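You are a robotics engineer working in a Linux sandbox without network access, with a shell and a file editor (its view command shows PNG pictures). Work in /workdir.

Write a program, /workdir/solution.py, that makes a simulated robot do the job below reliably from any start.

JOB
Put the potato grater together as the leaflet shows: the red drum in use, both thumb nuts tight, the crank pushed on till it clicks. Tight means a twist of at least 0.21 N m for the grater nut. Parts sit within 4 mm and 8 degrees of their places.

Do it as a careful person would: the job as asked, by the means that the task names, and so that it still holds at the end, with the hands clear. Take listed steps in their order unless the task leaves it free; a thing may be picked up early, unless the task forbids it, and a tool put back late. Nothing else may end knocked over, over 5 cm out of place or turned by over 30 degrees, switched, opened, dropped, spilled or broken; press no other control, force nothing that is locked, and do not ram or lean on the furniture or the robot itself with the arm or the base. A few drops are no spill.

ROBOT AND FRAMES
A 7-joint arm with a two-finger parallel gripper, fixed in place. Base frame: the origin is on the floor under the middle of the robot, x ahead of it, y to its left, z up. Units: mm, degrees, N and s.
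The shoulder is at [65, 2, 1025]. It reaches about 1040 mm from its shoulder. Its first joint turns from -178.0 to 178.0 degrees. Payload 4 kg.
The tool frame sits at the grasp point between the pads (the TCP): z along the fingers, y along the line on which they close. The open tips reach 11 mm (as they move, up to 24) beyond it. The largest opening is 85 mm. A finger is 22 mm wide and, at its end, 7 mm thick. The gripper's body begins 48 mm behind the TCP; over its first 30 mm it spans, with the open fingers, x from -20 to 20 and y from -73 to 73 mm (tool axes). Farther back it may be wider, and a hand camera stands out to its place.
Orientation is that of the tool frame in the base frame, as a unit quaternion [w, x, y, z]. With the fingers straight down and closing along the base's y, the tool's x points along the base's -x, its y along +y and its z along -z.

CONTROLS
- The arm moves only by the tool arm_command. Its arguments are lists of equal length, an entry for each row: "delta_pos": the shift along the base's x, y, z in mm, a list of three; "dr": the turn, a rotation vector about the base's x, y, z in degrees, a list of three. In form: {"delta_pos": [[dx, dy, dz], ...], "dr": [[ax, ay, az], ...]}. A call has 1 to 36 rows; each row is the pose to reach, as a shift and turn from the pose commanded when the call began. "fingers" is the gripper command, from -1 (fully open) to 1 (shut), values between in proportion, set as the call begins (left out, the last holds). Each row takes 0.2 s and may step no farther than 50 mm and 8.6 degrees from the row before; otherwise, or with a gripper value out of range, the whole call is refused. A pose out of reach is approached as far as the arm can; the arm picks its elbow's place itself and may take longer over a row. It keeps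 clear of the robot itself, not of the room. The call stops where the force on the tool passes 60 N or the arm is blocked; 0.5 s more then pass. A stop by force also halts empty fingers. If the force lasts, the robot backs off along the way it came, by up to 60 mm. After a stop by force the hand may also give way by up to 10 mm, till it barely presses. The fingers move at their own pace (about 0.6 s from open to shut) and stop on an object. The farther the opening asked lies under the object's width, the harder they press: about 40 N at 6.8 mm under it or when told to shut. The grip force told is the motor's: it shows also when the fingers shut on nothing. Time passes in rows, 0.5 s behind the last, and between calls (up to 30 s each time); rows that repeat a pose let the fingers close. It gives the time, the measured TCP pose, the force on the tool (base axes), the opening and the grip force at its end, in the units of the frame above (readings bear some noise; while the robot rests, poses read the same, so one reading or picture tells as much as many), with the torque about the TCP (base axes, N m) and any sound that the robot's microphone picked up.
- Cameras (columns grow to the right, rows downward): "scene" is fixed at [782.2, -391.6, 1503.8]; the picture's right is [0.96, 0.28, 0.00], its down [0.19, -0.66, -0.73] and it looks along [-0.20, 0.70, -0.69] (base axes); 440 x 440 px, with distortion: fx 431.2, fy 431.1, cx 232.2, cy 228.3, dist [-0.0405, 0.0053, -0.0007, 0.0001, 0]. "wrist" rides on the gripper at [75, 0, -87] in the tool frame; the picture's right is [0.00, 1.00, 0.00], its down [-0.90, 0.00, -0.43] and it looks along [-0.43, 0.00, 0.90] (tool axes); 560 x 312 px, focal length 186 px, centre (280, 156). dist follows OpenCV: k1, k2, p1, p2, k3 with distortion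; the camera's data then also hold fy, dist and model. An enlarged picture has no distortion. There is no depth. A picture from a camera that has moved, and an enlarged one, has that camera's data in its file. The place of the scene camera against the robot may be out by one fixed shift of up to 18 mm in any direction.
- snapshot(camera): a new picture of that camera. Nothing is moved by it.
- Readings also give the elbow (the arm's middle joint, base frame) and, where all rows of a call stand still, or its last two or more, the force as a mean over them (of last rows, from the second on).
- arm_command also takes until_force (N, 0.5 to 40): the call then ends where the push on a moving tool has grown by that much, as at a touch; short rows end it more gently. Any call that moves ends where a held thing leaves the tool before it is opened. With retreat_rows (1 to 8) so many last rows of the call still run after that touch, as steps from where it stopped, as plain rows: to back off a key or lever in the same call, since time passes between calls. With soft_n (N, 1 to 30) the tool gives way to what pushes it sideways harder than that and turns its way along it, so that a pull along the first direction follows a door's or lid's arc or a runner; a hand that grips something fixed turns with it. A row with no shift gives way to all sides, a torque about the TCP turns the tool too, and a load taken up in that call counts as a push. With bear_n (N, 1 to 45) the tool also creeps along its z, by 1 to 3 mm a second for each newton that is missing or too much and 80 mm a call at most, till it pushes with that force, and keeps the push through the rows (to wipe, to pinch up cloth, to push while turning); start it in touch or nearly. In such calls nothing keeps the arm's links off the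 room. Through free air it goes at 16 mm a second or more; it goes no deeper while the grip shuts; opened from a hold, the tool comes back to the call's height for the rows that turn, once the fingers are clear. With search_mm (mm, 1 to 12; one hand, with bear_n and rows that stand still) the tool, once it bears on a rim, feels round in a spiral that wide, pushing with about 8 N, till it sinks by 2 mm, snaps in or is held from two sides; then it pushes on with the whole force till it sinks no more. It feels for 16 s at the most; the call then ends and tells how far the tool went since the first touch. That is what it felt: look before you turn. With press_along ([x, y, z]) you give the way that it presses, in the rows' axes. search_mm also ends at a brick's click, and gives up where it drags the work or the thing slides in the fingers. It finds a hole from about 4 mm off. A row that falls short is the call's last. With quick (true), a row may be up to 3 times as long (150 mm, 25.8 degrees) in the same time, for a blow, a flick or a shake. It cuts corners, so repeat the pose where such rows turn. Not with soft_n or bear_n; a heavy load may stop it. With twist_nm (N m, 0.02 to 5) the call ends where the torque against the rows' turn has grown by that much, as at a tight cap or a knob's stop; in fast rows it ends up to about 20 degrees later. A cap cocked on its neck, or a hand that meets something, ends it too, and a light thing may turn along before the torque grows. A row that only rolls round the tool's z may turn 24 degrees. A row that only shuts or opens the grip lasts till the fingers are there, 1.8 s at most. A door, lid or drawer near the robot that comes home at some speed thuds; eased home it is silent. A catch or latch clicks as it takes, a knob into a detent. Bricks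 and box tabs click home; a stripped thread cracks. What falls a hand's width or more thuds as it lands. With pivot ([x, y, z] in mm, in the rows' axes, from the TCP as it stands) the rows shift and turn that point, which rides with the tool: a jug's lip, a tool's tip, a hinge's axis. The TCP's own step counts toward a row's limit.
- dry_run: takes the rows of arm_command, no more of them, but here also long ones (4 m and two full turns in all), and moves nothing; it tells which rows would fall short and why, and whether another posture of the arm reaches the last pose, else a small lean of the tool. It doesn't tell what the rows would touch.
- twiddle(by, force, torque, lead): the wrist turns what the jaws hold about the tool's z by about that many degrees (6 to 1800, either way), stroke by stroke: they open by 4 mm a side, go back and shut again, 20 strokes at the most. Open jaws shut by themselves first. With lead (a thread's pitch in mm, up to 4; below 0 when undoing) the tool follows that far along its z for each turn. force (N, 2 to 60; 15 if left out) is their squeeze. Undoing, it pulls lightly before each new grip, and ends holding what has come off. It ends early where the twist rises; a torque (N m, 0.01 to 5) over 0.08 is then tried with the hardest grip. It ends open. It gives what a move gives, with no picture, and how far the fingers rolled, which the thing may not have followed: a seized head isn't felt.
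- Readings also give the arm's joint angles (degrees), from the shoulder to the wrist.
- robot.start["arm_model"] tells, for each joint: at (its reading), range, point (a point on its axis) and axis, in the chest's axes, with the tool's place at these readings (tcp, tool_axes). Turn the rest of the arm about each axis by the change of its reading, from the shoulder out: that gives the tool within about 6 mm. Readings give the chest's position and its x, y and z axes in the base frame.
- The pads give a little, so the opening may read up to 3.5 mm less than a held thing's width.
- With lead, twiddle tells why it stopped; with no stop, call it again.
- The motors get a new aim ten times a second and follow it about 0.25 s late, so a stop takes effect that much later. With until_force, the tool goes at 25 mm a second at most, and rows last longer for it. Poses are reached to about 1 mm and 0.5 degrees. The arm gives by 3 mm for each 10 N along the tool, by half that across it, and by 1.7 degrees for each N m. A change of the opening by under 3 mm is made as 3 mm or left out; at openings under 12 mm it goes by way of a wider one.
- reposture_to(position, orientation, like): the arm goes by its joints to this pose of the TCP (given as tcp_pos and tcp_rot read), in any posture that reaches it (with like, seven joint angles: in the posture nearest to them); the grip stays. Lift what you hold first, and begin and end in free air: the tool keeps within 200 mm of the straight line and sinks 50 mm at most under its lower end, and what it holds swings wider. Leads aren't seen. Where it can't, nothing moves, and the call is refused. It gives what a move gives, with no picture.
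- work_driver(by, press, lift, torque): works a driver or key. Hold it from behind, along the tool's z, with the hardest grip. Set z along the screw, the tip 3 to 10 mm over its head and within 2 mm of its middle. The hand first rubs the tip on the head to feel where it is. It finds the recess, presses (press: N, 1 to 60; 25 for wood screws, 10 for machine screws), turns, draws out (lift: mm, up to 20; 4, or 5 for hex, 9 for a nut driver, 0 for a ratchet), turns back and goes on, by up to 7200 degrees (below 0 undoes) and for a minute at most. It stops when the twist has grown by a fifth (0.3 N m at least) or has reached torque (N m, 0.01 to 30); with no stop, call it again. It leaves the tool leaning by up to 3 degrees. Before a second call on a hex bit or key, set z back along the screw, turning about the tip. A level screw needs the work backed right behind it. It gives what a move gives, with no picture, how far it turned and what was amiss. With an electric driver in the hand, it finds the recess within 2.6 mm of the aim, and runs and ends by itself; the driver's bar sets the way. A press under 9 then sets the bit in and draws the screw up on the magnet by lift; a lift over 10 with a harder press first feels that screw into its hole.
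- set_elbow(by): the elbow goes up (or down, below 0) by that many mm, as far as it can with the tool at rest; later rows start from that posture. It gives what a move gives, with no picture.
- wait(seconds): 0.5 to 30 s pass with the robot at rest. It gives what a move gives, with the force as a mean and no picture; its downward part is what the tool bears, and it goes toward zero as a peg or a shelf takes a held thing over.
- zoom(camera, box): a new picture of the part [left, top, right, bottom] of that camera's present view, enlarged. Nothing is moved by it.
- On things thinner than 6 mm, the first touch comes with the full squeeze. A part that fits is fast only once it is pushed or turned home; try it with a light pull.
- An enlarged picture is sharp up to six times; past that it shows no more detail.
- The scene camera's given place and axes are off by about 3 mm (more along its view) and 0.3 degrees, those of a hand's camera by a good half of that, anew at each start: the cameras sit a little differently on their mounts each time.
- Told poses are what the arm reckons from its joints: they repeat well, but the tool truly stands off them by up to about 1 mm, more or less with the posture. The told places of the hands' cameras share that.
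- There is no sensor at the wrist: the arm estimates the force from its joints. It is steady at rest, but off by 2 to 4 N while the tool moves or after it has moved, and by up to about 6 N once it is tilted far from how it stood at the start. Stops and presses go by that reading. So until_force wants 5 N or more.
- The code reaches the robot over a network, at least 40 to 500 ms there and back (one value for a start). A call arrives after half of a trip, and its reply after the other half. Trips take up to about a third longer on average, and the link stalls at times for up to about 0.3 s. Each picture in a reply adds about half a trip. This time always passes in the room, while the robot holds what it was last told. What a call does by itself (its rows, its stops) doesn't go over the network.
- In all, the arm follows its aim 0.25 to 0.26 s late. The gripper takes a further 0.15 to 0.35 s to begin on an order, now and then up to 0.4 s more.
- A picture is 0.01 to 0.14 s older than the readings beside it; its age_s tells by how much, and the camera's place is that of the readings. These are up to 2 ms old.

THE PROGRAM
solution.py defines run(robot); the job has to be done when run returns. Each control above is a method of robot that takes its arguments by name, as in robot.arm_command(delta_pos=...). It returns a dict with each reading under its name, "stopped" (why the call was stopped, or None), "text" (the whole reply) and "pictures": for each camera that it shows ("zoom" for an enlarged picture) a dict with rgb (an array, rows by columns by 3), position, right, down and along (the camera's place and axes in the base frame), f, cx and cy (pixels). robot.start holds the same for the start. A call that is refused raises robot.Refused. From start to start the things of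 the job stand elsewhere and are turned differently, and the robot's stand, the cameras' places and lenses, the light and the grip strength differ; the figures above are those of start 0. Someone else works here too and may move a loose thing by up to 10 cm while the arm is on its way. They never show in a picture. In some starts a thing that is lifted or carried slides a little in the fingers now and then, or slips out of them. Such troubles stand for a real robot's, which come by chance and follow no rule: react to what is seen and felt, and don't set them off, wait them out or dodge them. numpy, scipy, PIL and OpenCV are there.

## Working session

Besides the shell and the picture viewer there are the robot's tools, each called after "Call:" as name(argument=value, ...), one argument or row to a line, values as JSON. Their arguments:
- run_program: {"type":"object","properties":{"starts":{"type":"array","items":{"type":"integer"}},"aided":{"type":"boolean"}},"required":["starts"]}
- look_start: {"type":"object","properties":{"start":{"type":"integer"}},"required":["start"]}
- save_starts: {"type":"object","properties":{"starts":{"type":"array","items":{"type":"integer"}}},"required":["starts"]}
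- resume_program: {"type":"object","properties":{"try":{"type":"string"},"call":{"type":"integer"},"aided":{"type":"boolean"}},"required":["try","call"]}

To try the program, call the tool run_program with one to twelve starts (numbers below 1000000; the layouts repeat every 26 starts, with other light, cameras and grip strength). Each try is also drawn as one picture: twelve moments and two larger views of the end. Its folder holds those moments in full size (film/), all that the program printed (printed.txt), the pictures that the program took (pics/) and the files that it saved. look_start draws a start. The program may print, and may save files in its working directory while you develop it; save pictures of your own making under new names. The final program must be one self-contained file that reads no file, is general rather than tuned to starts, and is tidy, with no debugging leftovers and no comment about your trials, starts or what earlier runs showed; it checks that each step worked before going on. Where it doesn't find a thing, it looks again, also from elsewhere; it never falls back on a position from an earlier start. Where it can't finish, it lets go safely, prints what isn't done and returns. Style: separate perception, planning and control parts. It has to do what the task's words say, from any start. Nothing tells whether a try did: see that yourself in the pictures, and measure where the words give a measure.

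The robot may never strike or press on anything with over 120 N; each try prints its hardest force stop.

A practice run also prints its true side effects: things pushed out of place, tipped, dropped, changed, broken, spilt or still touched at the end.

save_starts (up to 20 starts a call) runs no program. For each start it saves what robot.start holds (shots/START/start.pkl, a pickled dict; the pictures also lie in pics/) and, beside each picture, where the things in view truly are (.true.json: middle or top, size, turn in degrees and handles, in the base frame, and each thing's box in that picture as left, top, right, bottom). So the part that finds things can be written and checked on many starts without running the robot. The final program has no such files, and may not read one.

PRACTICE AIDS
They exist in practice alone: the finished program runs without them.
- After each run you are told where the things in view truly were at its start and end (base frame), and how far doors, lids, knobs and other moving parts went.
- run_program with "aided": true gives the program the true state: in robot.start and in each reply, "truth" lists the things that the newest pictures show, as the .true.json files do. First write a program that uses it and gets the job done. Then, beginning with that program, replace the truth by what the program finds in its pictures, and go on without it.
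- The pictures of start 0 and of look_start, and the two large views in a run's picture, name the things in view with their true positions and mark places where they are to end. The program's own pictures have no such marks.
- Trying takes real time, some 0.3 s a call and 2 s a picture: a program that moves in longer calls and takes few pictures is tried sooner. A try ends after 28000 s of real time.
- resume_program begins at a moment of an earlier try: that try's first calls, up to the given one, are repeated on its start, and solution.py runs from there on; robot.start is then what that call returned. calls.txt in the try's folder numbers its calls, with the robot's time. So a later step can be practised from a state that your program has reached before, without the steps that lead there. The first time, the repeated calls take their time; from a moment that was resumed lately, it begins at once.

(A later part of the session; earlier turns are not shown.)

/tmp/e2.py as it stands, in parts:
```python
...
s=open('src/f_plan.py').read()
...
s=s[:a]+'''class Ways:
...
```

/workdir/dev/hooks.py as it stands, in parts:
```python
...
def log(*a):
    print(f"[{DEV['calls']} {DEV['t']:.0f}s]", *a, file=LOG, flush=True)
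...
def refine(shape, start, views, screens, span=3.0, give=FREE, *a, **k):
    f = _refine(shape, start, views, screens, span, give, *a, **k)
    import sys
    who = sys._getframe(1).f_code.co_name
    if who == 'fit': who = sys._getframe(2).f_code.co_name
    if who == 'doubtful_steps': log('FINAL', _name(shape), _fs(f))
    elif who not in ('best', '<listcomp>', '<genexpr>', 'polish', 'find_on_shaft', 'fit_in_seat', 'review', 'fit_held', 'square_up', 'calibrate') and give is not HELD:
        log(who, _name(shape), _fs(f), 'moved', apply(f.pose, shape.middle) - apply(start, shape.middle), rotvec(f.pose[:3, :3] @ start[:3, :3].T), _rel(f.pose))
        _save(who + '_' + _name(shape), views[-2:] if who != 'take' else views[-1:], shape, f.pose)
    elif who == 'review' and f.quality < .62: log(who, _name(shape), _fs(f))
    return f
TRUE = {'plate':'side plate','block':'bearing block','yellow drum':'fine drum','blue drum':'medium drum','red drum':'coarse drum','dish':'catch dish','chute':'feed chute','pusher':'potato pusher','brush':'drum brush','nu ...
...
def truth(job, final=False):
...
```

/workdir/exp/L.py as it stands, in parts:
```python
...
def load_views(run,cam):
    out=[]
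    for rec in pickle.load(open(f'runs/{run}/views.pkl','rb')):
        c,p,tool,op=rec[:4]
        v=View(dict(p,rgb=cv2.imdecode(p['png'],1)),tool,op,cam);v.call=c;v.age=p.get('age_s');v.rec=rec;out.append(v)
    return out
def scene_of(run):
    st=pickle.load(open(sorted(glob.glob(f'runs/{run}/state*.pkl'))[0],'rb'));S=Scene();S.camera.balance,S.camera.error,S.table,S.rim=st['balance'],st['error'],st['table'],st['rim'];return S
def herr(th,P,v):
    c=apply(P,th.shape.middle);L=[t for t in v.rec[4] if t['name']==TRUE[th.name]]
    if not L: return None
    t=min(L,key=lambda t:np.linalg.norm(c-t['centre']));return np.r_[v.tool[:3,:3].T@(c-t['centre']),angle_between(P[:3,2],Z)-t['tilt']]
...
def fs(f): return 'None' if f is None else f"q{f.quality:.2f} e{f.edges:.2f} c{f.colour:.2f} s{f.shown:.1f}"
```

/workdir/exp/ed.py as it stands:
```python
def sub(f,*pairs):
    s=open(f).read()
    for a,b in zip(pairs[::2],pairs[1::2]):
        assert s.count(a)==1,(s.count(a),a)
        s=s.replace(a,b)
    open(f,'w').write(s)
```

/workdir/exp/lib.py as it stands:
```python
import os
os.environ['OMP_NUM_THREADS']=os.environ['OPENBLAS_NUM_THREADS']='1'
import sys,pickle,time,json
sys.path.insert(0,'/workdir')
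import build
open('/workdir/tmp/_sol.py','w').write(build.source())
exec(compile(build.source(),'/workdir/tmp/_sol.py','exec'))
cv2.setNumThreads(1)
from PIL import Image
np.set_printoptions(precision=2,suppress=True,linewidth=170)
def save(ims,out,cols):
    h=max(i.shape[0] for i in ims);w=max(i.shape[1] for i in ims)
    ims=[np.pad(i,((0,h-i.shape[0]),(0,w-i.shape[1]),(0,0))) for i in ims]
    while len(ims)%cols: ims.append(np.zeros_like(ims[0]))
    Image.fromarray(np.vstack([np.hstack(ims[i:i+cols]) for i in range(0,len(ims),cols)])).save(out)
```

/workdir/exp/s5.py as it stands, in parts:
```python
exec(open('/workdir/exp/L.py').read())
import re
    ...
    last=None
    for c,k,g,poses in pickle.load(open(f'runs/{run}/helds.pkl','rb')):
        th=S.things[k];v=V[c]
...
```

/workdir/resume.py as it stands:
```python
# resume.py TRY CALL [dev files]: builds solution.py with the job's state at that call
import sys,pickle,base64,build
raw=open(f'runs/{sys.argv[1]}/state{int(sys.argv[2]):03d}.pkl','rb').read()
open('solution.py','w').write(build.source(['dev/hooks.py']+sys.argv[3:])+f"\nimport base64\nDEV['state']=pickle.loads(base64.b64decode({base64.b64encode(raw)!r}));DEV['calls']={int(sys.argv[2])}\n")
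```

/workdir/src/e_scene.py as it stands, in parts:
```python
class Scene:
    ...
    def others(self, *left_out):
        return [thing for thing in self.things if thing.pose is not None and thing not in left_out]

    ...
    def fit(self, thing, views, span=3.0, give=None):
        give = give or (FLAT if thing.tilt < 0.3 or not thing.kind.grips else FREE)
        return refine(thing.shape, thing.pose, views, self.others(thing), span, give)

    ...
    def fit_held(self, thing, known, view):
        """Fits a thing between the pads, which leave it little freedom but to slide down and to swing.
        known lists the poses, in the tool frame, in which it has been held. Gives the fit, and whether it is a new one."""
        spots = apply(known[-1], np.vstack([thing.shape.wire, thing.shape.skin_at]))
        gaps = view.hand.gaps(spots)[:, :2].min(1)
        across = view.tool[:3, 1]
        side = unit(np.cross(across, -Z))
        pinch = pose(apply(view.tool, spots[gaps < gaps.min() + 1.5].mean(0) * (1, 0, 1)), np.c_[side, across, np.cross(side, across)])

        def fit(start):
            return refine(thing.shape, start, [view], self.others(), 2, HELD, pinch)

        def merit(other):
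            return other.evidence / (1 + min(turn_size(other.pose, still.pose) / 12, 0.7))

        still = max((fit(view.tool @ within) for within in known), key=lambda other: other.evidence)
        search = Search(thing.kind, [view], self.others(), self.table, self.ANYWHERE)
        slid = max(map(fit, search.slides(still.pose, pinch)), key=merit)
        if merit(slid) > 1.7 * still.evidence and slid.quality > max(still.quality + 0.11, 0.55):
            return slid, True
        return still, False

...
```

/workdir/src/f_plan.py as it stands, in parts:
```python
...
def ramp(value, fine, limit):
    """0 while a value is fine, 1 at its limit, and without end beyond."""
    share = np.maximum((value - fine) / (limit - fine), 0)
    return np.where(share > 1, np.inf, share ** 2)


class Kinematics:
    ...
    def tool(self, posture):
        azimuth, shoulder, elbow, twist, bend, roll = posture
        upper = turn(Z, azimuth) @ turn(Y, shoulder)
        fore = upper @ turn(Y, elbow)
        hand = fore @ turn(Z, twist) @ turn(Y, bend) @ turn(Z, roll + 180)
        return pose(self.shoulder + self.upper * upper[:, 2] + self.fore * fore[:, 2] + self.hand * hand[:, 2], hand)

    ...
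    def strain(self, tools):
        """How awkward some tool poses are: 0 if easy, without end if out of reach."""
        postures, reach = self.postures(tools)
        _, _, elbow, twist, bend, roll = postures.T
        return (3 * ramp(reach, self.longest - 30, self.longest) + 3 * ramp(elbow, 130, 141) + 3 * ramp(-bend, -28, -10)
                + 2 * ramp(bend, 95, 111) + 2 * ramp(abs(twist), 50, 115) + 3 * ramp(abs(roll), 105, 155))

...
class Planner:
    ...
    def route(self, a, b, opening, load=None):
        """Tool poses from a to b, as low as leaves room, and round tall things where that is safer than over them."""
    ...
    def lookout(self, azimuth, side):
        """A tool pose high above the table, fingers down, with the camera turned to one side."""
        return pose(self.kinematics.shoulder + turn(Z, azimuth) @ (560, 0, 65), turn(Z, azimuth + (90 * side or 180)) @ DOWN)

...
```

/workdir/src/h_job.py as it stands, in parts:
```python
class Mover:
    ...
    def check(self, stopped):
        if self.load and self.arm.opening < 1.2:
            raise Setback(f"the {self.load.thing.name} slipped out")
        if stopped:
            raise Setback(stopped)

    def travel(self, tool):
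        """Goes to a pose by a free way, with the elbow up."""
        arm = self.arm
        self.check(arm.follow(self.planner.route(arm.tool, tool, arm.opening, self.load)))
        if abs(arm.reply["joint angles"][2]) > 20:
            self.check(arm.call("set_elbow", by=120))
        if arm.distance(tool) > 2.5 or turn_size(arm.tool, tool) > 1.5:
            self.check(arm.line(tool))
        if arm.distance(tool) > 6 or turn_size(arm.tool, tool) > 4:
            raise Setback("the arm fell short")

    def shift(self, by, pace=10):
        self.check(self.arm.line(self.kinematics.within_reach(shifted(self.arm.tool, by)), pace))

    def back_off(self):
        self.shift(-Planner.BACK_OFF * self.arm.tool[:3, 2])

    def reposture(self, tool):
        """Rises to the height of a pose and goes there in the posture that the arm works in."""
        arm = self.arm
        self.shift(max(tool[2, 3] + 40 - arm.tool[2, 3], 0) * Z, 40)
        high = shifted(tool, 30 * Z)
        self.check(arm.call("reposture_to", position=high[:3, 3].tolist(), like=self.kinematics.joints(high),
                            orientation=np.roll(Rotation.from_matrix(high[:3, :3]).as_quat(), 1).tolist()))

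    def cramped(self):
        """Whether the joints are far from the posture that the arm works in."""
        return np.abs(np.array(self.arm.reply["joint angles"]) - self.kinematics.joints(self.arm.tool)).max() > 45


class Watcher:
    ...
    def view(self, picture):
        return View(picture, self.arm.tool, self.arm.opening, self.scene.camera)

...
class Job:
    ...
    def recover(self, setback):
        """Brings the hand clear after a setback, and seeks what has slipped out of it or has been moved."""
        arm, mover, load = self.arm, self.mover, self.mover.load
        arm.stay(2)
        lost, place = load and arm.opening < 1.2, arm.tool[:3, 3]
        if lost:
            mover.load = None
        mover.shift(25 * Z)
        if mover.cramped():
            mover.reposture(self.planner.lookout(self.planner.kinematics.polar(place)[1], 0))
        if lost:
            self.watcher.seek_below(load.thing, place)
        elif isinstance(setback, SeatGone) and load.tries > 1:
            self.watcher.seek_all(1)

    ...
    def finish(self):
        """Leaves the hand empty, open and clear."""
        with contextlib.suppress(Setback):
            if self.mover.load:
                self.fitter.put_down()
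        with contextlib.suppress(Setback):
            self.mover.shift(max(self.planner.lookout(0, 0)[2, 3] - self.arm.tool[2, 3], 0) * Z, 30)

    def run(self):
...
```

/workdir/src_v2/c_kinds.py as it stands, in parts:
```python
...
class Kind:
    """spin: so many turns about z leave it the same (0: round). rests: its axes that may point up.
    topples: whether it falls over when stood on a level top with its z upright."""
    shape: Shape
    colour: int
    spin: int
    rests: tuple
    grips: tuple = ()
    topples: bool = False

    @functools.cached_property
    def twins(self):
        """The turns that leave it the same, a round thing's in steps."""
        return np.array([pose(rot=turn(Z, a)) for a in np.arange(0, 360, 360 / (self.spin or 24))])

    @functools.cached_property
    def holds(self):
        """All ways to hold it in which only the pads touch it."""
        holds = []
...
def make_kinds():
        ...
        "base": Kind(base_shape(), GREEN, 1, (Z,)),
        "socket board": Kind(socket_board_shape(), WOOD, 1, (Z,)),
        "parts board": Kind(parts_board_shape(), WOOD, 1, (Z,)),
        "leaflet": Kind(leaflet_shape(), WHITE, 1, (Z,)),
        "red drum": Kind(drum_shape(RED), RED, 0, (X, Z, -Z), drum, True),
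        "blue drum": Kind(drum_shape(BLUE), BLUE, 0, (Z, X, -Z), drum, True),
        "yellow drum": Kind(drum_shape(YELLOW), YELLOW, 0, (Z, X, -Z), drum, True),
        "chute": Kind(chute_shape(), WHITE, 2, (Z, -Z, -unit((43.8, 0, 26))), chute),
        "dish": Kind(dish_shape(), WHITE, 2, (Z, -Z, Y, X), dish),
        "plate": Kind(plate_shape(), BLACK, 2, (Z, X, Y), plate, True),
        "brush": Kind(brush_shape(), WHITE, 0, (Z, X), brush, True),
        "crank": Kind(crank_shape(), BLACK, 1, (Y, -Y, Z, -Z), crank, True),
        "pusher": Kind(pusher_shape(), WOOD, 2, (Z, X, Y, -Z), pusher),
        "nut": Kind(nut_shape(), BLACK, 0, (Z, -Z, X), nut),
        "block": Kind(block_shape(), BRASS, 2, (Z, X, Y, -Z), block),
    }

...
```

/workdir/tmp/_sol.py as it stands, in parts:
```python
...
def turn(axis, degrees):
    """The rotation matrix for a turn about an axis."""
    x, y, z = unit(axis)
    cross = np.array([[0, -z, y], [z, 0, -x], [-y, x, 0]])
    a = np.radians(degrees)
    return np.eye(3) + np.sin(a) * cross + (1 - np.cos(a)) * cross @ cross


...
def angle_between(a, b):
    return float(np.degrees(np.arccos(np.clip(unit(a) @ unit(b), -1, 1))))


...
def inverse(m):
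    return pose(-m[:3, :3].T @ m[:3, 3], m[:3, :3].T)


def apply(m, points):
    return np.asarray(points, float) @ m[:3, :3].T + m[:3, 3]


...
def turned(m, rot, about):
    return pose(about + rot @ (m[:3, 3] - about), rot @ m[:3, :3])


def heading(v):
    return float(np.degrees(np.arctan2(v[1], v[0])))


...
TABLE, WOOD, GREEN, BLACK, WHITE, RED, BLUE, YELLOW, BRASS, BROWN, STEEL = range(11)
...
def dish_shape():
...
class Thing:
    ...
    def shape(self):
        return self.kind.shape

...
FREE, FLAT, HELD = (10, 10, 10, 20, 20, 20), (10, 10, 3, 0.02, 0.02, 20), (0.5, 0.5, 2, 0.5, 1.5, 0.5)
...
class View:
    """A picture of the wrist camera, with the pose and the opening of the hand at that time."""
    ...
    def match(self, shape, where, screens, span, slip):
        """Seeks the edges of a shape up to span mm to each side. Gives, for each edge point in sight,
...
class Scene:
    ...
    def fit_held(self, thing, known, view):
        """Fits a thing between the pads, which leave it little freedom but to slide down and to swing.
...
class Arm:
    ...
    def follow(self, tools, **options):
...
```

```bash
cd /workdir && export OMP_NUM_THREADS=1 && cp -r src src_v3 && python3 - <<'EOF'
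exec(open('exp/ed.py').read())
sub('src/f_plan.py','3 * ramp(-bend, -28, -10)\n                + 2 * ramp(bend, 95, 111) + 2 * ramp(abs(twist), 50, 115)','6 * ramp(-bend, -30, -13)\n                + 2 * ramp(bend, 95, 111) + 8 * ramp(abs(twist), 45, 95)')
EOF
(python3 exp/t4.py 5 110 > tmp/t4a.txt 2>&1 & python3 exp/t3.py 0 1 2 3 4 5 6 7 8 9 10 11 12 > tmp/t3a.txt 2>&1; wait); cat tmp/t4a.txt | cut -c1-200; cat tmp/t3a.txt
```

```text
11 4 block up [-0. -0. -1.] r 751 h 0  blo>spot(56,15,15)[8s] blo>spot(46,45,45)[6s] blo>spot(24,30,60) blo(5,0,0)
10 6 chute up [-0. -0. -1.] r 667 h 10  chu>spot(44,15,44) chu>spot(30,31,31) chu>spot(20,61,60) chu(1,15,15)
{'brush': (11, 11), 'plate': (14, 14), 'dish': (13, 13), 'block': (12, 12), 'crank': (8, 8), 'nut': (14, 14), 'chute': (10, 10), 'red drum': (7, 7), 'yellow drum': (6, 6), 'pusher': (5, 5), 'blue drum
0: pla(0,0,0) pla(0,0,0) dis(1,1,0) red(1,14,15) blo>spot(24,2,0) blo(16,60,30) blo>spot(15,18,15) blo(4,0,0) chu(2,15,15) nut(0,3,0) nut>spot(16,43,45) nut(1,0,0) <blue drum in way: socket> cra(9,16,15) pus(1,1,15) bru(0,0,0) blu(0,0,0) yel(0,1,0) 18s
1: pla(1,15,15) pla(1,15,15) dis(2,0,0) red(2,20,15) blo(4,14,0) blo(4,17,0) chu(1,15,15) nut>spot(11,16,30) nut(1,0,0) nut>spot(14,2,45) nut(0,0,0) cra(24,33,0) pus(0,1,0) bru(0,1,0) blu(0,0,0) yel(0,0,0) 9s
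2: pla(1,15,15) pla(2,15,15) dis(4,0,0) red(1,15,15) blo(4,2,0) blo>spot(21,44,45) blo(4,0,0) chu(0,0,0) nut(0,2,0) nut>spot(10,14,15) nut(1,0,0) cra(13,15,15) pus(0,1,0) bru(0,7,0) blu(1,0,0) yel>spot(20,1,0) yel(8,47,45) 11s
3: pla(0,0,0) pla(1,15,15) dis(1,1,0) red(1,15,15) blo(4,1,0) blo(4,4,0) chu(0,0,0) nut>spot(13,13,45) nut(0,0,0) nut>spot(9,14,15) nut(0,0,0) cra(5,1,15) pus(0,0,0) bru(0,0,0) blu(0,0,0) yel>cradle(19,15,0) yel(12,45,45) 7s
4: pla(1,15,15) pla(1,15,15) dis(2,0,0) red(1,16,15) blo(4,3,0) blo(9,14,15) chu(1,0,0) nut(1,1,0) nut>spot(12,28,30) nut(0,0,0) <blue drum in way: socket> cra(9,15,15) pus(0,1,0) bru(0,0,0) blu(0,0,0) yel(10,60,30) 11s
5: pla(0,0,0) pla(3,0,0) dis(1,0,0) red(1,16,15) blo(4,1,0) blo(4,4,0) chu(0,0,0) nut(0,4,0) nut>spot(15,24,45) nut(0,0,0) cra(6,2,15) pus(0,1,0) bru(0,4,0) blu(0,1,0) yel(0,1,0) 7s
6: pla(0,0,0) <yellow drum in way: spot> pla(0,0,0) dis(1,0,0) red(1,14,15) blo(4,9,0) blo(6,26,15) chu(1,15,15) nut(0,4,0) nut>spot(12,28,30) nut(0,0,0) cra(8,2,15) pus(0,1,0) <blue drum in way: cradle> bru(0,6,0) blu(15,30,60) yel(10,61,30) 9s
7: pla(0,0,0) pla(0,0,0) dis(1,1,0) red(1,14,15) blo(4,1,0) blo(5,18,0) chu(1,15,15) nut>spot(9,13,15) nut(0,0,0) nut>spot(18,44,45) nut(0,0,0) cra(9,16,15) pus(0,0,0) bru(0,6,0) blu(0,1,0) yel(10,45,45) 7s
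8: pla(0,0,0) pla(0,1,0) dis(1,1,0) red(1,15,15) blo(6,2,0) blo>spot(29,2,0) blo>spot(22,45,45) blo(4,0,0) chu(1,15,15) nut>spot(10,20,15) nut(0,0,0) nut>spot(13,25,30) nut(0,0,0) cra(6,15,15) pus(0,1,0) bru(0,2,0) blu(0,0,0) yel(14,41,60) 13s
9: pla(1,15,15) pla(1,15,15) dis(1,0,0) red(1,16,15) blo(7,40,15) blo>spot(16,14,45) blo(4,0,0) chu(0,0,0) nut(0,3,0) nut>spot(10,12,15) nut(0,0,0) cra(5,1,30) pus(0,1,0) bru(0,0,0) blu(0,0,0) yel>spot(20,0,0) yel(8,61,30) 9s
10: pla(1,15,15) pla(1,0,0) dis(2,15,0) red(1,16,15) blo(4,2,0) blo(4,7,0) chu(0,0,0) nut(2,2,0) nut>spot(12,15,30) nut(0,0,0) cra(4,3,15) pus(0,1,0) bru(0,1,0) blu(0,0,0) yel(0,0,0) 6s
11: pla(1,15,15) pla(1,15,15) dis(2,4,0) red(1,17,15) blo(4,9,0) blo(6,13,15) chu(0,0,0) nut(3,5,0) nut>spot(23,26,60) nut(1,0,0) cra(6,5,15) <blue drum in way: cradle> pus(0,1,0) bru(0,1,0) blu(17,33,60) yel(0,1,0) 8s
12: pla(0,0,0) pla(0,0,0) dis>spot(33,31,60) dis>spot(16,45,45) dis(1,0,0) red(2,14,15) blo>spot(21,43,45) blo(4,0,0) blo>spot(36,8,0)[3s] blo>spot(21,30,60) blo(4,0,0) chu(1,15,15) nut>spot(12,24,30) nut(1,0,0) nut>spot(12,27,30) nut(1,0,0) cra(5,5,15) pus(0,1,0) bru(0,1,0) blu(11,33,60) yel(8,61,30) 17s
```

```bash
cd /workdir && export OMP_NUM_THREADS=1 && python3 - <<'EOF'
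exec(open('exp/ed.py').read())
sub('src/f_plan.py','6 * ramp(-bend, -30, -13)','3 * ramp(-bend, -28, -13)')
sub('src/h_job.py','''        arm = self.arm
        self.check(arm.follow(self.planner.route(arm.tool, tool, arm.opening, self.load)))
''','''        arm = self.arm
        if arm.reply["joint angles"][5] < 0:
            self.unfold_wrist()
        self.check(arm.follow(self.planner.route(arm.tool, tool, arm.opening, self.load)))
''','''    def cramped(self):''','''    def unfold_wrist(self):
        """Brings a wrist that has bent over backwards through its straight posture, high above the table."""
        arm = self.arm
        self.shift(max(self.planner.scene.table + 260 - arm.tool[2, 3], 0) * Z, 30)
        posture = self.kinematics.posture(arm.tool)
        twist, _, roll = -np.array(arm.reply["joint angles"][4:])
        posture[3:] = 0, 30, np.clip(twist + roll, -120, 120)
        self.reposture(self.kinematics.tool(posture))

    def cramped(self):''')
EOF
cat > dev/x5.py <<'EOF'
def main(job):
    log(job.arm.reply['joint angles'])
    job.mover.travel(job.planner.lookout(30,0))
    job.mover.travel(job.planner.lookout(50,0))
EOF
python3 resume.py 020_start38 307 dev/x5.py; sed -n '320,324p' runs/020_start38/calls.txt
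```

```text
320 526.2 s arm_command
321 527.9 s arm_command
322 529.4 s arm_command
323 529.6 s zoom
324 536.3 s arm_command
```

Call:
resume_program(
  try="020_start38",
  call=322,
)

```text
start 38: the program ran to its end; ended at 534 s after 3 calls; force stops 0; side effects: grater block1 is still touched; picture: runs/021_start38/film.png
truly, at the start (base frame, mm): grater base middle [515.0, 180.0, 807.0], turned -158.0 degrees; side plate middle [218.0, 312.0, 794.0], turned -50.0 degrees; bearing block middle [645.0, -195.0, 749.0], turned 57.0 degrees; fine drum middle [201.0, 490.0, 777.0], turned 74.0 degrees; side plate middle [257.0, 266.0, 794.0], turned -50.0 degrees; bearing block middle [774.0, -148.0, 749.0], turned 10.0 degrees; medium drum middle [341.0, 474.0, 778.0], turned 59.0 degrees; catch dish middle [184.0, 402.0, 765.0], turned -156.0 degrees; coarse drum middle [609.0, -67.0, 778.0], turned -133.0 degrees; feed chute middle [766.0, 103.0, 774.0], turned 47.0 degrees; potato pusher middle [348.0, 305.0, 788.0], turned 25.0 degrees; drum brush middle [324.0, 388.0, 810.0], turned -50.0 degrees; grater nut middle [845.0, -16.0, 759.0], turned 147.0 degrees; grater nut middle [877.0, 32.0, 759.0], turned 7.0 degrees; grater crank middle [678.0, 9.0, 761.0], turned 47.0 degrees; parts board middle [717.0, 6.0, 747.0], turned -43.0 degrees
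truly, at the end (base frame, mm): grater base middle [515.0, 180.0, 807.0], turned -158.0 degrees; side plate middle [522.0, 183.0, 798.0], turned -158.0 degrees; bearing block middle [645.0, -195.0, 749.0], turned 57.0 degrees; fine drum middle [201.0, 490.0, 777.0], turned 74.0 degrees; side plate middle [435.0, 147.0, 798.0], turned -158.0 degrees; bearing block middle [774.0, -149.0, 978.0], turned 147.0 degrees; medium drum middle [341.0, 474.0, 778.0], turned 59.0 degrees; catch dish middle [477.0, 165.0, 769.0], turned 23.0 degrees; coarse drum middle [470.0, 161.0, 825.0], turned 112.0 degrees; feed chute middle [766.0, 103.0, 774.0], turned 47.0 degrees; potato pusher middle [348.0, 305.0, 788.0], turned 25.0 degrees; drum brush middle [324.0, 388.0, 810.0], turned -50.0 degrees; grater nut middle [845.0, -16.0, 759.0], turned 147.0 degrees; grater nut middle [877.0, 32.0, 759.0], turned 7.0 degrees; grater crank middle [678.0, 9.0, 761.0], turned 47.0 degrees; parts board middle [717.0, 6.0, 747.0], turned -43.0 degrees
CRASH
```

```bash
cd /workdir && cut -c1-260 runs/021_start38/log.txt
```

```text
[307 0s] [-29.2, 53.3, -13.1, 90.9, 82.0, -13.3, -51.5]
[308 532s]   . arm_com 8  [758.5, -151.1, 1000.8] F [1.6, 0.0, -0.5] M [0.06, 0.22, -0.12] w 24.1 q [ -13   35   14   84  122  -35 -107] 
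[309 533s]   . arm_com 2  [758.5, -151.2, 1000.7] F [1.7, 0.3, -0.2] M [0.01, 0.28, -0.15] w 24.1 q [ -13   35   14   84  122  -35 -107] 
[310 533s] SETBACK reposture_to was refused: it found no way there; nothing moved
[310 533s] Traceback (most recent call last):
  File "solution.py", line 1884, in call
    return self.note(getattr(self.robot, name)(**arguments))
                     ~~~~~~~~~~~~~~~~~~~~~~~~~^^^^^^^^^^^^^
  File "solution.py", line 2510, in f
    r = getattr(s.r, name)(**k)
    return self._answer()
           ~~~~~~~~~~~~^^
Refused: it found no way there; nothing moved

The above exception was the direct cause of the following exception:

Traceback (most recent call last):
  File "solution.py", line 2620, in run
    main(make_job(robot))
    ~~~~^^^^^^^^^^^^^^^^^
  File "solution.py", line 2649, in main
    job.mover.travel(job.planner.lookout(30,0))
    ~~~~~~~~~~~~~~~~^^^^^^^^^^^^^^^^^^^^^^^^^^^
  File "solution.py", line 1955, in travel
    self.unfold_wrist()
    ~~~~~~~~~~~~~~~~~^^
  File "solution.py", line 1985, in unfold_wrist
    self.reposture(self.kinematics.tool(posture))
    ~~~~~~~~~~~~~~^^^^^^^^^^^^^^^^^^^^^^^^^^^^^^^
  File "solution.py", line 1975, in reposture
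    self.check(arm.call("reposture_to", position=high[:3, 3].tolist(), like=self.kinematics.joints(high),
               ~~~~~~~~^^^^^^^^^^^^^^^^^^^^^^^^^^^^^^^^^^^^^^^^^^^^^^^^^^^^^^^^^^^^^^^^^^^^^^^^^^^^^^^^^^
  File "solution.py", line 1886, in call
    raise Setback(f"{name} was refused: {refusal}") from refusal
<run_path>.Setback: reposture_to was refused: it found no way there; nothing moved

[310 533s] STEP 
[310 533s] real 390 cpu 1
```

```bash
cd /workdir && export OMP_NUM_THREADS=1 && python3 - <<'EOF'
exec(open('exp/ed.py').read())
sub('src/h_job.py','''        self.shift(max(self.planner.scene.table + 260 - arm.tool[2, 3], 0) * Z, 30)
        posture = self.kinematics.posture(arm.tool)
        twist, _, roll = -np.array(arm.reply["joint angles"][4:])
        posture[3:] = 0, 30, np.clip(twist + roll, -120, 120)
        self.reposture(self.kinematics.tool(posture))
''','''        self.rise(self.planner.scene.table + 300)
        bend, roll = arm.reply["joint angles"][5:]
        axis, wrist = arm.tool[:3, :3] @ turn(Z, roll + 180) @ Y, apply(arm.tool, -self.kinematics.hand * Z)
        self.check(arm.follow([turned(arm.tool, turn(axis, angle), wrist) for angle in np.linspace(0, max(35 - bend, 0), 18)]))
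''','''        self.shift(max(tool[2, 3] + 40 - arm.tool[2, 3], 0) * Z, 40)
''','''        self.rise(tool[2, 3] + 40)
''','''    def back_off(self):''','''    def rise(self, height):
        self.shift(max(height - self.arm.tool[2, 3], 0) * Z, 30)

    def back_off(self):''','''            self.mover.shift(max(self.planner.lookout(0, 0)[2, 3] - self.arm.tool[2, 3], 0) * Z, 30)
''','''            self.mover.rise(self.planner.lookout(0, 0)[2, 3])
''','''        if mover.cramped():
''','''        if arm.reply["joint angles"][5] < 0:
            mover.unfold_wrist()
        elif mover.cramped():
''')
EOF
python3 resume.py 020_start38 307 dev/x5.py
```

```text
(no output)
```

Call:
resume_program(
  try="020_start38",
  call=322,
)

```text
start 38: the program ran to its end; ended at 547 s after 6 calls; force stops 0; side effects: grater block1 is still touched; picture: runs/022_start38/film.png
truly, at the start (base frame, mm): grater base middle [515.0, 180.0, 807.0], turned -158.0 degrees; side plate middle [218.0, 312.0, 794.0], turned -50.0 degrees; bearing block middle [645.0, -195.0, 749.0], turned 57.0 degrees; fine drum middle [201.0, 490.0, 777.0], turned 74.0 degrees; side plate middle [257.0, 266.0, 794.0], turned -50.0 degrees; bearing block middle [774.0, -148.0, 749.0], turned 10.0 degrees; medium drum middle [341.0, 474.0, 778.0], turned 59.0 degrees; catch dish middle [184.0, 402.0, 765.0], turned -156.0 degrees; coarse drum middle [609.0, -67.0, 778.0], turned -133.0 degrees; feed chute middle [766.0, 103.0, 774.0], turned 47.0 degrees; potato pusher middle [348.0, 305.0, 788.0], turned 25.0 degrees; drum brush middle [324.0, 388.0, 810.0], turned -50.0 degrees; grater nut middle [845.0, -16.0, 759.0], turned 147.0 degrees; grater nut middle [877.0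, 32.0, 759.0], turned 7.0 degrees; grater crank middle [678.0, 9.0, 761.0], turned 47.0 degrees; parts board middle [717.0, 6.0, 747.0], turned -43.0 degrees
truly, at the end (base frame, mm): grater base middle [515.0, 180.0, 807.0], turned -158.0 degrees; side plate middle [522.0, 183.0, 798.0], turned -158.0 degrees; bearing block middle [645.0, -195.0, 749.0], turned 57.0 degrees; fine drum middle [201.0, 490.0, 777.0], turned 74.0 degrees; side plate middle [435.0, 147.0, 798.0], turned -158.0 degrees; bearing block middle [417.0, 425.0, 1063.0], turned 49.0 degrees; medium drum middle [341.0, 474.0, 778.0], turned 59.0 degrees; catch dish middle [477.0, 165.0, 769.0], turned 23.0 degrees; coarse drum middle [470.0, 161.0, 825.0], turned 112.0 degrees; feed chute middle [766.0, 103.0, 774.0], turned 47.0 degrees; potato pusher middle [348.0, 305.0, 788.0], turned 25.0 degrees; drum brush middle [324.0, 388.0, 810.0], turned -50.0 degrees; grater nut middle [845.0, -16.0, 759.0], turned 147.0 degrees; grater nut middle [877.0, 32.0, 759.0], turned 7.0 degrees; grater crank middle [678.0, 9.0, 761.0], turned 47.0 degrees; socket board middle [283.0, 406.0, 757.0], turned -50.0 degrees
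```

```bash
cd /workdir && cut -c1-260 runs/022_start38/log.txt
```

```text
[307 0s] [-29.2, 53.3, -13.1, 90.9, 82.0, -13.3, -51.5]
[308 532s]   . arm_com 9  [758.9, -151.7, 1041.2] F [1.4, 0.8, -0.6] M [-0.04, 0.14, -0.18] w 24.1 q [ -12   33   16   80  127  -39 -114] 
[309 537s]   . arm_com 18  [732.9, -430.9, 1288.1] F [-1.3, -1.2, -2.6] M [-0.21, -0.22, -0.05] w 24.1 q [ -14   33   13   80  128   36 -113] 
[310 543s]   . arm_com 23  [544.2, 280.5, 1089.3] F [1.8, 0.7, -2.0] M [-0.11, 0.16, -0.05] w 24.1 q [ 17  39 -34  47  21  98 -12] 
[311 544s]   . set_elb 0 {'by': 120} [544.4, 280.3, 1089.2] F [1.2, 0.6, -1.8] M [-0.16, 0.22, -0.12] w 24.1 q [ 20  38 -27  47  17  98  -9] out of reach, approached as far as the arm can: row 1
[312 546s]   . arm_com 6  [419.7, 429.0, 1089.6] F [1.9, 1.3, -0.6] M [-0.26, 0.15, -0.07] w 24.1 q [ 38  39 -30  47  18  98 -10] 
[313 547s]   . set_elb 0 {'by': 120} [420.2, 428.9, 1090.4] F [1.6, 0.8, -1.0] M [-0.2, 0.07, -0.07] w 24.1 q [ 42  37 -19  47  11  97  -6] out of reach, approached as far as the arm can: row 1
[313 547s] STEP 
[313 547s] real 20 cpu 1
```

```bash
cd /workdir && for d in runs/018_* runs/020_*; do echo -n "$(basename $d): "; grep "held dish\|INSERT dish" $d/log.txt | sed -E 's/.*held dish +(SLID)? *q[0-9.]+ e([0-9.]+).*err\[ *([-0-9.]+) +([-0-9.]+) +([-0-9.]+) *\] t([-0-9]+)/\1e\2(\3,\4,\5)/; s/.*INSERT dish short/=>/' | tr '\n' ' ' | cut -c1-330; echo; done; python3 - <<'EOF'
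import re,glob,numpy as np
rows=[]
for f in glob.glob('/workdir/runs/0[12][08]_*/log.txt'):
    L=open(f).read().split('\n');prev=None
    for i,l in enumerate(L):
        m=re.match(r'\[(\d+) \d+s\] (?:grip|take) (.*?) q([\d.]+) e([\d.]+) c([\d.]+) s([\d.]+)',l)
        if m and m[1]!=prev:
            prev=m[1];nxt=[x for x in L[i:i+9] if 'SETBACK' in x]
            rows.append((float(m[4]),float(m[3]),float(m[6]),m[2],f.split('/')[-2],m[1],nxt[0][-40:] if nxt else ''))
for r in sorted(rows)[:26]: print(r)
print(len(rows))
EOF
```

```text
018_start0: e0.76(-0.2,-1.,-1.4) e0.86(-1.,-0.4,-1.1) e0.86(-1.3,-0.7,-1.1) e0.79(-1.1,-0.9,-1.3) => -0.3 

018_start10: SLIDe0.61(-1.3,-0.8,0.8) e0.56(-1.2,0.1,0.8) e0.58(-1.5,-0.4,0.5) e0.64(-1.2,0.5,1.3) => -1.6 

018_start11: e0.73(0.2,-0.5,-0.6) e0.76(-0.1,-0.4,-1.) SLIDe0.64(-1.6,-0.9,1.2) e0.60(-1.4,0.3,1.2) => -2.0 

018_start12: e0.55(0.6,0.4,0.5) e0.65(-0.,0.6,0.4) e0.64(0.2,0.9,-0.1) e0.54(-0.,0.7,-0.4) => -0.8 

018_start6: e0.85(-1.,-0.4,0.3) e0.84(-0.4,0.4,0.8) e0.89(-0.,0.,-0.3) e0.82(-0.1,-0.3,0.6) => -0.2 

018_start7: e0.84(-0.9,-0.6,-1.) e0.81(-0.7,0.4,0.1) e0.81(-0.3,0.6,-0.6) e0.80(-0.9,0.1,-0.2) => -0.6 

018_start8: e0.48(0.3,0.5,-1.3) SLIDe0.57(-0.7,-0.,0.8) e0.58(-1.,0.8,1.) e0.59(-1.6,0.8,1.5) => -1.9 

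020_start0: e0.78(-0.8,-0.8,-1.1) e0.85(-1.1,-0.6,-0.7) e0.82(-0.6,0.,-1.2) e0.81(-1.3,-0.8,-0.9) => -0.5 

020_start1: e0.52(-0.3,0.4,-0.1) e0.65(-0.6,0.1,0.2) e0.63(-0.5,0.3,-0.3) e0.58(-0.3,1.,-0.3) => 0.1 

020_start28: e0.77(-0.6,-0.1,-0.8) e0.81(0.6,-0.6,-0.2) e0.87(0.5,-0.,-0.3) e0.80(-0.1,-0.,-0.3) => 0.3 

020_start3: e0.81(-0.9,-0.2,-0.5) e0.81(-0.7,-0.4,-0.5) e0.80(-0.3,0.2,-0.5) e0.78(-0.8,-0.1,-0.5) => -0.3 

020_start30: SLIDe0.64(-3.2,-1.3,-7.8) e0.45(-1.4,1.5,-9.6) e0.56(1.,1.1,-2.1) e0.47(-1.6,1.4,-10.4) e0.45(-1.2,1.8,-10.4) e0.55(1.,1.6,-2.1) e0.53(-3.8,0.8,-8.3) e0.57(-3.,-0.1,-8.1) e0.58(-3.2,-0.2,-8.4) e0.75(1.9,0.7,-0.8) e0.86(-0.5,0.9,-1.) e0.87(-0.5,0.9,-0.7) e0.80(0.3,0.9,-0.2) => 0.1 

020_start34: e0.56(-2.,-0.6,-0.2) e0.55(-3.7,-0.8,-0.6) e0.55(-3.7,-0.7,-1.) e0.56(-3.6,-0.7,-0.6) => 4.4 e0.65(-0.7,-0.8,0.8) e0.70(-0.1,-0.8,-0.2) e0.71(-0.4,-0.2,0.5) e0.68(0.3,0.1,-1.7) e0.86(-0.3,0.1,-1.2) e0.83(0.2,-0.2,-0.5) e0.81(-0.2,-0.4,-0.5) => -0.2 

020_start38: e0.85(-0.1,-1.2,0.3) e0.80(-0.2,-0.3,0.1) e0.80(-0.3,-0.4,0.3) SLIDe0.55(-1.5,0.,3.3) e0.52(-2.5,-0.5,3.2) e0.49(-2.4,-0.3,3.5) e0.49(-1.8,-0.3,3.1) e0.86(-1.1,-0.5,0.2) e0.50(-2.1,0.3,-0.6) e0.52(-2.1,-0.2,-0.9) e0.43(-3.6,0.2,0.2) => 2.9 e0.49(0.6,1.,0.3) e0.57(-0.7,0.7,1.) e0.59(-0.2,1.,0.2) e0.59(-0.2,1.3,0.8) e0.57(0.4,-1.1

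(0.03, 0.24, 4.6, 'crank', '018_start0', '544', ' 1174s] SETBACK the crank has been moved')
(0.37, 0.25, 9.4, 'nut', '020_start28', '419', '419 722s] SETBACK the nut has been moved')
(0.39, 0.55, 8.3, 'dish', '020_start34', '153', 'CK the fingers did not close on the dish')
(0.48, 0.47, 8.5, 'nut', '020_start28', '366', '366 483s] SETBACK the nut has been moved')
(0.56, 0.68, 2.0, 'brush', '018_start6', '578', '')
(0.57, 0.63, 2.0, 'brush', '018_start11', '719', '')
(0.58, 0.64, 2.0, 'brush', '018_start7', '523', '')
(0.58, 0.67, 2.0, 'brush', '018_start12', '612', '')
(0.58, 0.69, 5.2, 'dish', '020_start30', '155', '')
(0.59, 0.67, 2.0, 'brush', '018_start8', '565', '')
(0.59, 0.69, 2.1, 'brush', '020_start0', '656', '')
(0.6, 0.7, 2.0, 'brush', '020_start30', '690', '')
(0.61, 0.64, 2.0, 'brush', '018_start10', '527', '')
(0.61, 0.66, 2.0, 'brush', '020_start28', '563', '')
(0.61, 0.66, 2.1, 'brush', '020_start34', '784', '')
(0.61, 0.69, 2.0, 'brush', '020_start38', '975', '')
(0.61, 0.7, 2.0, 'brush', '020_start1', '537', '')
(0.62, 0.67, 2.0, 'brush', '020_start3', '571', '')
(0.63, 0.72, 2.1, 'brush', '018_start0', '722', '')
(0.68, 0.7, 4.5, 'blue drum', '018_start12', '648', '')
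(0.71, 0.71, 4.3, 'blue drum', '020_start38', '1009', '')
(0.71, 0.76, 4.8, 'blue drum', '018_start11', '659', '')
(0.71, 0.76, 6.6, 'yellow drum', '020_start0', '747', 'e commanded pose is now the measured one')
(0.71, 0.79, 7.2, 'dish', '020_start34', '209', '')
(0.72, 0.74, 5.0, 'yellow drum', '018_start8', '634', '')
(0.72, 0.76, 6.6, 'yellow drum', '018_start12', '744', '')
278
```

```bash
cd /workdir && cat exp/s6.py | head -50; python3 - <<'EOF'
import pickle
V=pickle.load(open('/workdir/runs/020_start34/views.pkl','rb'))
for v in V:
    if v[0]==177: print([t for t in v[4] if 'dish' in t['name']])
EOF
```

```text
import pickle,numpy as np,sys
np.set_printoptions(precision=1,suppress=True,linewidth=200)
R=pickle.load(open('tmp/s5_1.pkl','rb'))+pickle.load(open('tmp/s5_2.pkl','rb'))
def decide(r,ratio,gain,sw,cw,lin):
    s=r['rows'][0]
    def ev(x): return (max(x['edges']-lin,.01)*x['shown']**.8*(cw+x['colour']))
    def m(x): return ev(x)/(1+sw*min(abs(x['swing'])/8,1))
    b=max(r['rows'][1:],key=m)
    return b if (b['apart'][0]>1.5 or b['apart'][1]>3.5) and m(b)>ratio*ev(s) and b['q']>s['q']+gain and b['q']>.55 else s
def bad(r,x):
    if r['syn'] or np.abs(r['e'][:3]).max()<2.5: return x['off'][0]>3 or x['off'][1]>6
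    return np.linalg.norm(x['err'][:3])>3.5
if len(sys.argv)==1:
  for P in [(1.3,-1,0,.15,.42),(1.3,.05,.3,.15,.42),(1.5,.05,.3,.15,.42),(1.5,.08,.3,.15,.42),(1.5,.1,.3,.15,.42),(2,.08,.3,.15,.42),(2,.12,.3,.15,.42),(1.3,.08,.3,.15,.3),(1.5,.08,.3,.15,.3),(1.5,.08,.6,.15,.3),(1.3,.08,.3,.4,.3),(1.3,.06,.3,.4,.2),(1.2,.06,.2,.4,.1),(1.3,.06,.2,.4,.1)]:
    fp=[r['name'] for r in R if not r['syn'] and np.abs(r['e'][:3]).max()<2.5 and bad(r,decide(r,*P))]
    re=[bad(r,decide(r,*P)) for r in R if not r['syn'] and np.abs(r['e'][:3]).max()>=2.5]
    sy=[bad(r,decide(r,*P)) for r in R if r['syn']]
    print(P,'FP',len(fp),'real miss',sum(re),'/',len(re),'syn miss %.2f'%np.mean(sy),{n:fp.count(n) for n in set(fp)})
else:
  P=eval(sys.argv[1])
  for r in R:
    x=decide(r,*P);s=r['rows'][0]
    if not r['syn'] and bad(r,x): print(r['run'][1:].replace('start',''),r['call'],r['name'],r['e'],x['err'],x is s,'E %.2f %.2f C %.2f %.2f'%(s['edges'],x['edges'],s['colour'],x['colour']))
  print({n:round(np.mean([bad(r,decide(r,*P)) for r in R if r['syn'] and r['name']==n]),2).item() for n in {r['name'] for r in R}})
[{'name': 'catch dish', 'centre': [538.0, 270.0, 885.0], 'size': [70.0, 100.0, 30.0], 'yaw': 104.0, 'tilt': 0, 'foot_top_z': [870.0, 900.0]}]
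```

```bash
cd /workdir && export OMP_NUM_THREADS=1 && cat > exp/h3.py <<'EOF'
# replay held fits with the current code; errors against the truth. h3.py NAME RUNGLOB [expr]
exec(open('/workdir/exp/L.py').read())
names=sys.argv[1].split(',');runs=sorted(d.split('/')[-1] for g in sys.argv[2].split(',') for d in glob.glob('runs/'+g))
cache=f'tmp/h3_{sys.argv[1]}_{len(runs)}.pkl'.replace(' ','')
import os
if not os.path.exists(cache):
    C=[]
    for run in runs:
        S=scene_of(run);H=pickle.load(open(f'runs/{run}/helds.pkl','rb'));V={r[0]:r for r in pickle.load(open(f'runs/{run}/views.pkl','rb'))}
        for call,k,gripped,poses in H:
            if S.things[k].name in names or names==['all']: C.append((run,call,k,gripped,poses,V[call]))
    pickle.dump(C,open(cache,'wb'))
C=pickle.load(open(cache,'rb'))
def replay(show=False):
    out=[];last=None;S=None
    for run,call,k,gripped,poses,rec in C:
        if S is None or S.run!=run: S=scene_of(run);S.run=run
        for t,p in zip(S.things,poses): t.pose=p
        th=S.things[k];c,p,tool,op=rec[:4];v=View(dict(p,rgb=cv2.imdecode(p['png'],1)),tool,op,S.camera);v.rec=rec
        w=inverse(tool)@gripped
        if last is None or last[0]!=(run,k) or not np.allclose(last[1],w,atol=1e-3) or call-last[2]>25: known=[w];within=w
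        last=((run,k),w,call)
        f,slid=S.fit_held(th,known,v)
        if f.quality>.45: within=inverse(tool)@f.pose;known=known+[within]*slid
        P=tool@within;e=herr(th,P,v)
        if e is None: continue
        t=min([t for t in rec[4] if t['name']==TRUE[th.name]],key=lambda t:np.linalg.norm(apply(P,th.shape.middle)-t['centre']))
        yaw=(heading(P[:3,0])-t['yaw']+45)%90-45 if t['tilt']<10 and th.kind.spin else 0
        e[3]=min(abs(e[3]),abs(angle_between(P[:3,2],Z)-180+t['tilt']))
        out.append((run,call,th.name,slid,f.edges,f.quality,*e,yaw))
        if show and (np.abs(e[:3]).max()>2.2 or abs(yaw)>2.5 or e[3]>4): print(run,call,th.name,'SLID'*slid,fs(f),e.round(1),round(yaw,1))
    A=np.array([o[3:] for o in out],float);d=np.linalg.norm(A[:,3:6],axis=1)
    print('n',len(A),'slid',int(A[:,0].sum()),'edges %.3f'%A[:,1].mean(),'err med %.2f'%np.median(d),'>2.5:',(d>2.5).sum(),'>4:',(d>4).sum(),'tilt>4',(A[:,6]>4).sum(),'yaw rms %.2f'%np.sqrt((A[:,7]**2).mean()),'>2.5',(abs(A[:,7])>2.5).sum(),flush=True)
    return out
if len(sys.argv)>3: exec(sys.argv[3])
else: replay(True)
EOF
time python3 exp/h3.py dish "018_*,020_*" "
replay(True)
for HELD in [(0.5,0.5,2,0.5,1.5,4),(0.5,0.5,2,1.5,1.5,4),(1,1,2,2,3,6)]: print(HELD);replay(HELD[5]==6)
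"
```

```text
020_start30 160 dish SLID q0.74 e0.64 c0.91 s3.7 [-3.2 -1.3 -7.9  6.5] -0.7
020_start30 163 dish  q0.54 e0.45 c0.70 s5.3 [-1.4  1.5 -9.6  5.3] 0
020_start30 169 dish  q0.54 e0.47 c0.67 s5.3 [ -1.6   1.4 -10.4   6.8] 0
020_start30 173 dish  q0.60 e0.45 c0.87 s5.2 [ 1.7  1.5 -2.3  0.1] 0
020_start30 179 dish  q0.63 e0.52 c0.83 s5.3 [-3.8  0.7 -8.3  4.6] -0.3
020_start30 183 dish  q0.68 e0.57 c0.89 s5.3 [-3.  -0.  -8.1  4.3] -0.9
020_start30 185 dish  q0.68 e0.58 c0.88 s5.3 [-3.2 -0.2 -8.4  4. ] -1.0
020_start34 175 dish  q0.65 e0.56 c0.83 s7.0 [-2.  -0.6 -0.2  0.3] -2.6
020_start34 177 dish  q0.68 e0.55 c0.92 s7.0 [-3.7 -0.8 -0.6  0.2] -5.2
020_start34 180 dish  q0.68 e0.55 c0.92 s7.0 [-3.7 -0.7 -1.   0.1] -5.2
020_start34 183 dish  q0.68 e0.56 c0.90 s5.9 [-3.6 -0.7 -0.6  0.5] -5.3
020_start38 166 dish SLID q0.67 e0.55 c0.89 s5.7 [-1.5  0.   3.3 13.5] 3.0
020_start38 172 dish  q0.64 e0.52 c0.87 s7.4 [-2.5 -0.5  3.2 14.9] 0
020_start38 174 dish  q0.62 e0.49 c0.86 s7.5 [-2.4 -0.3  3.5 14.6] 0
020_start38 176 dish  q0.62 e0.49 c0.87 s7.4 [-1.8 -0.3  3.1 13.5] 0
020_start38 197 dish  q0.65 e0.50 c0.92 s7.5 [-2.5  0.3  3.7 14.3] 4.3
020_start38 200 dish  q0.64 e0.52 c0.87 s7.1 [-2.1 -0.2 -1.   0.3] 3.5
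020_start38 203 dish  q0.58 e0.43 c0.86 s5.9 [-4.3  0.2  3.7 14.9] 7.9
n 87 slid 2 edges 0.670 err med 1.32 >2.5: 18 >4: 10 tilt>4 12 yaw rms 1.60 >2.5 8
(0.5, 0.5, 2, 0.5, 1.5, 4)
n 87 slid 2 edges 0.726 err med 1.29 >2.5: 9 >4: 5 tilt>4 5 yaw rms 0.97 >2.5 3
(0.5, 0.5, 2, 1.5, 1.5, 4)
n 87 slid 1 edges 0.719 err med 1.34 >2.5: 13 >4: 6 tilt>4 6 yaw rms 1.31 >2.5 6
(1, 1, 2, 2, 3, 6)
020_start30 160 dish SLID q0.77 e0.69 c0.93 s3.7 [-3.  -0.9 -7.3  5.9] -0.2
020_start30 163 dish  q0.58 e0.50 c0.73 s5.3 [-1.6  1.7 -8.8  5.5] 0
020_start30 165 dish  q0.69 e0.60 c0.87 s5.2 [ 1.4  1.2 -2.5  0.2] 0
020_start30 169 dish  q0.58 e0.52 c0.69 s5.3 [-1.7  1.6 -9.5  6.3] 0
020_start30 173 dish  q0.64 e0.52 c0.86 s5.2 [ 1.8  1.4 -2.6  0.1] 0
020_start30 175 dish  q0.70 e0.62 c0.84 s5.2 [ 1.5  1.5 -2.6  0.4] 0
020_start30 179 dish  q0.65 e0.54 c0.85 s5.3 [-3.7  1.1 -7.7  4.2] 0.6
020_start30 183 dish  q0.66 e0.55 c0.89 s5.3 [-2.9  0.3 -7.4  4. ] 0.1
020_start30 185 dish  q0.69 e0.59 c0.88 s5.3 [-3.3 -0.  -8.2  3.9] -0.6
020_start34 177 dish  q0.69 e0.57 c0.92 s7.0 [-3.4 -0.6 -0.7  0.1] -4.8
020_start34 180 dish  q0.68 e0.55 c0.92 s7.0 [-3.4 -0.6 -1.1  0.2] -4.8
020_start34 183 dish  q0.70 e0.60 c0.90 s5.8 [-3.2 -0.7 -0.9  0.4] -5.0
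020_start34 214 dish  q0.76 e0.68 c0.91 s7.3 [-1.  -0.6  0.3  4.2] 0
020_start38 174 dish  q0.60 e0.47 c0.85 s7.1 [-2.2 -0.2 -0.1  0.1] 0
020_start38 197 dish  q0.64 e0.51 c0.88 s7.1 [-1.7  0.2 -0.7  0.8] 3.1
020_start38 203 dish  q0.61 e0.48 c0.84 s5.7 [-3.1  0.1  0.2  0.4] 6.2
n 87 slid 2 edges 0.744 err med 1.36 >2.5: 14 >4: 6 tilt>4 6 yaw rms 1.26 >2.5 5
real	1m17.077s
user	1m16.170s
sys	0m0.795s
```

```bash
cd /workdir && export OMP_NUM_THREADS=1 && python3 - <<'EOF'
exec(open('exp/ed.py').read())
sub('src/c_kinds.py','''    topples: whether it falls over when stood on a level top with its z upright."""''','''    topples: whether it falls over when stood on a level top with its z upright.
    twists: by how many degrees it may turn between the pads, about the upright."""''',
'''    topples: bool = False
''','''    topples: bool = False
    twists: int = 0
''','Kind(dish_shape(), WHITE, 2, (Z, -Z, Y, X), dish)','Kind(dish_shape(), WHITE, 2, (Z, -Z, Y, X), dish, twists=8)')
sub('src/e_scene.py','''            return refine(thing.shape, start, [view], self.others(), 2, HELD, pinch)
''','''            return refine(thing.shape, start, [view], self.others(), 2, HELD + np.r_[np.zeros(5), twists / 3], pinch)
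''','''        still = max((fit(view.tool @ within) for within in known), key=lambda other: other.evidence)
''','''        still = max((fit(turned(view.tool @ within, turn(pinch[:3, 2], angle), pinch[:3, 3]))
                     for within in known for angle in range(-twists, twists + 1, 4)), key=lambda other: other.evidence)
''','''        across = view.tool[:3, 1]
''','''        across, twists = view.tool[:3, 1], thing.kind.twists
''')
sub('dev/hooks.py',"and give is not HELD","and who != 'fit_held' and sys._getframe(1).f_locals.get('pinch') is None")
EOF
cat exp/lib.py | head; time python3 exp/h3.py dish "018_*,020_*"
```

```text
import os
os.environ['OMP_NUM_THREADS']=os.environ['OPENBLAS_NUM_THREADS']='1'
import sys,pickle,time,json
sys.path.insert(0,'/workdir')
import build
open('/workdir/tmp/_sol.py','w').write(build.source())
exec(compile(build.source(),'/workdir/tmp/_sol.py','exec'))
cv2.setNumThreads(1)
from PIL import Image
np.set_printoptions(precision=2,suppress=True,linewidth=170)
020_start30 160 dish SLID q0.73 e0.63 c0.91 s3.7 [-2.8 -1.6 -7.4  5.7] -1.5
020_start30 163 dish  q0.59 e0.51 c0.73 s5.3 [-1.3  1.  -9.   5.8] 0
020_start30 169 dish  q0.57 e0.52 c0.67 s5.3 [-1.6  0.9 -9.8  6.3] 0
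020_start30 173 dish  q0.63 e0.50 c0.87 s5.2 [ 1.6  1.5 -2.3  0. ] 0
020_start30 175 dish  q0.66 e0.56 c0.85 s5.2 [ 1.2  1.6 -2.2  0.3] 0
020_start30 179 dish  q0.63 e0.51 c0.84 s5.3 [-3.6  0.5 -8.   4.2] -0.1
020_start30 183 dish  q0.68 e0.57 c0.87 s5.3 [-2.8 -0.2 -7.7  4.7] -0.8
020_start30 185 dish  q0.69 e0.58 c0.87 s5.3 [-3.2 -0.4 -8.3  4.1] -1.3
020_start38 200 dish  q0.64 e0.52 c0.87 s7.2 [-1.8 -0.3 -1.1  0.4] 3.2
020_start38 203 dish  q0.69 e0.61 c0.83 s5.8 [ 4.1 -0.8 -0.8  0.5] -1.5
n 87 slid 1 edges 0.731 err med 1.28 >2.5: 10 >4: 7 tilt>4 6 yaw rms 0.65 >2.5 1
real	0m22.324s
user	0m22.230s
sys	0m0.084s
```

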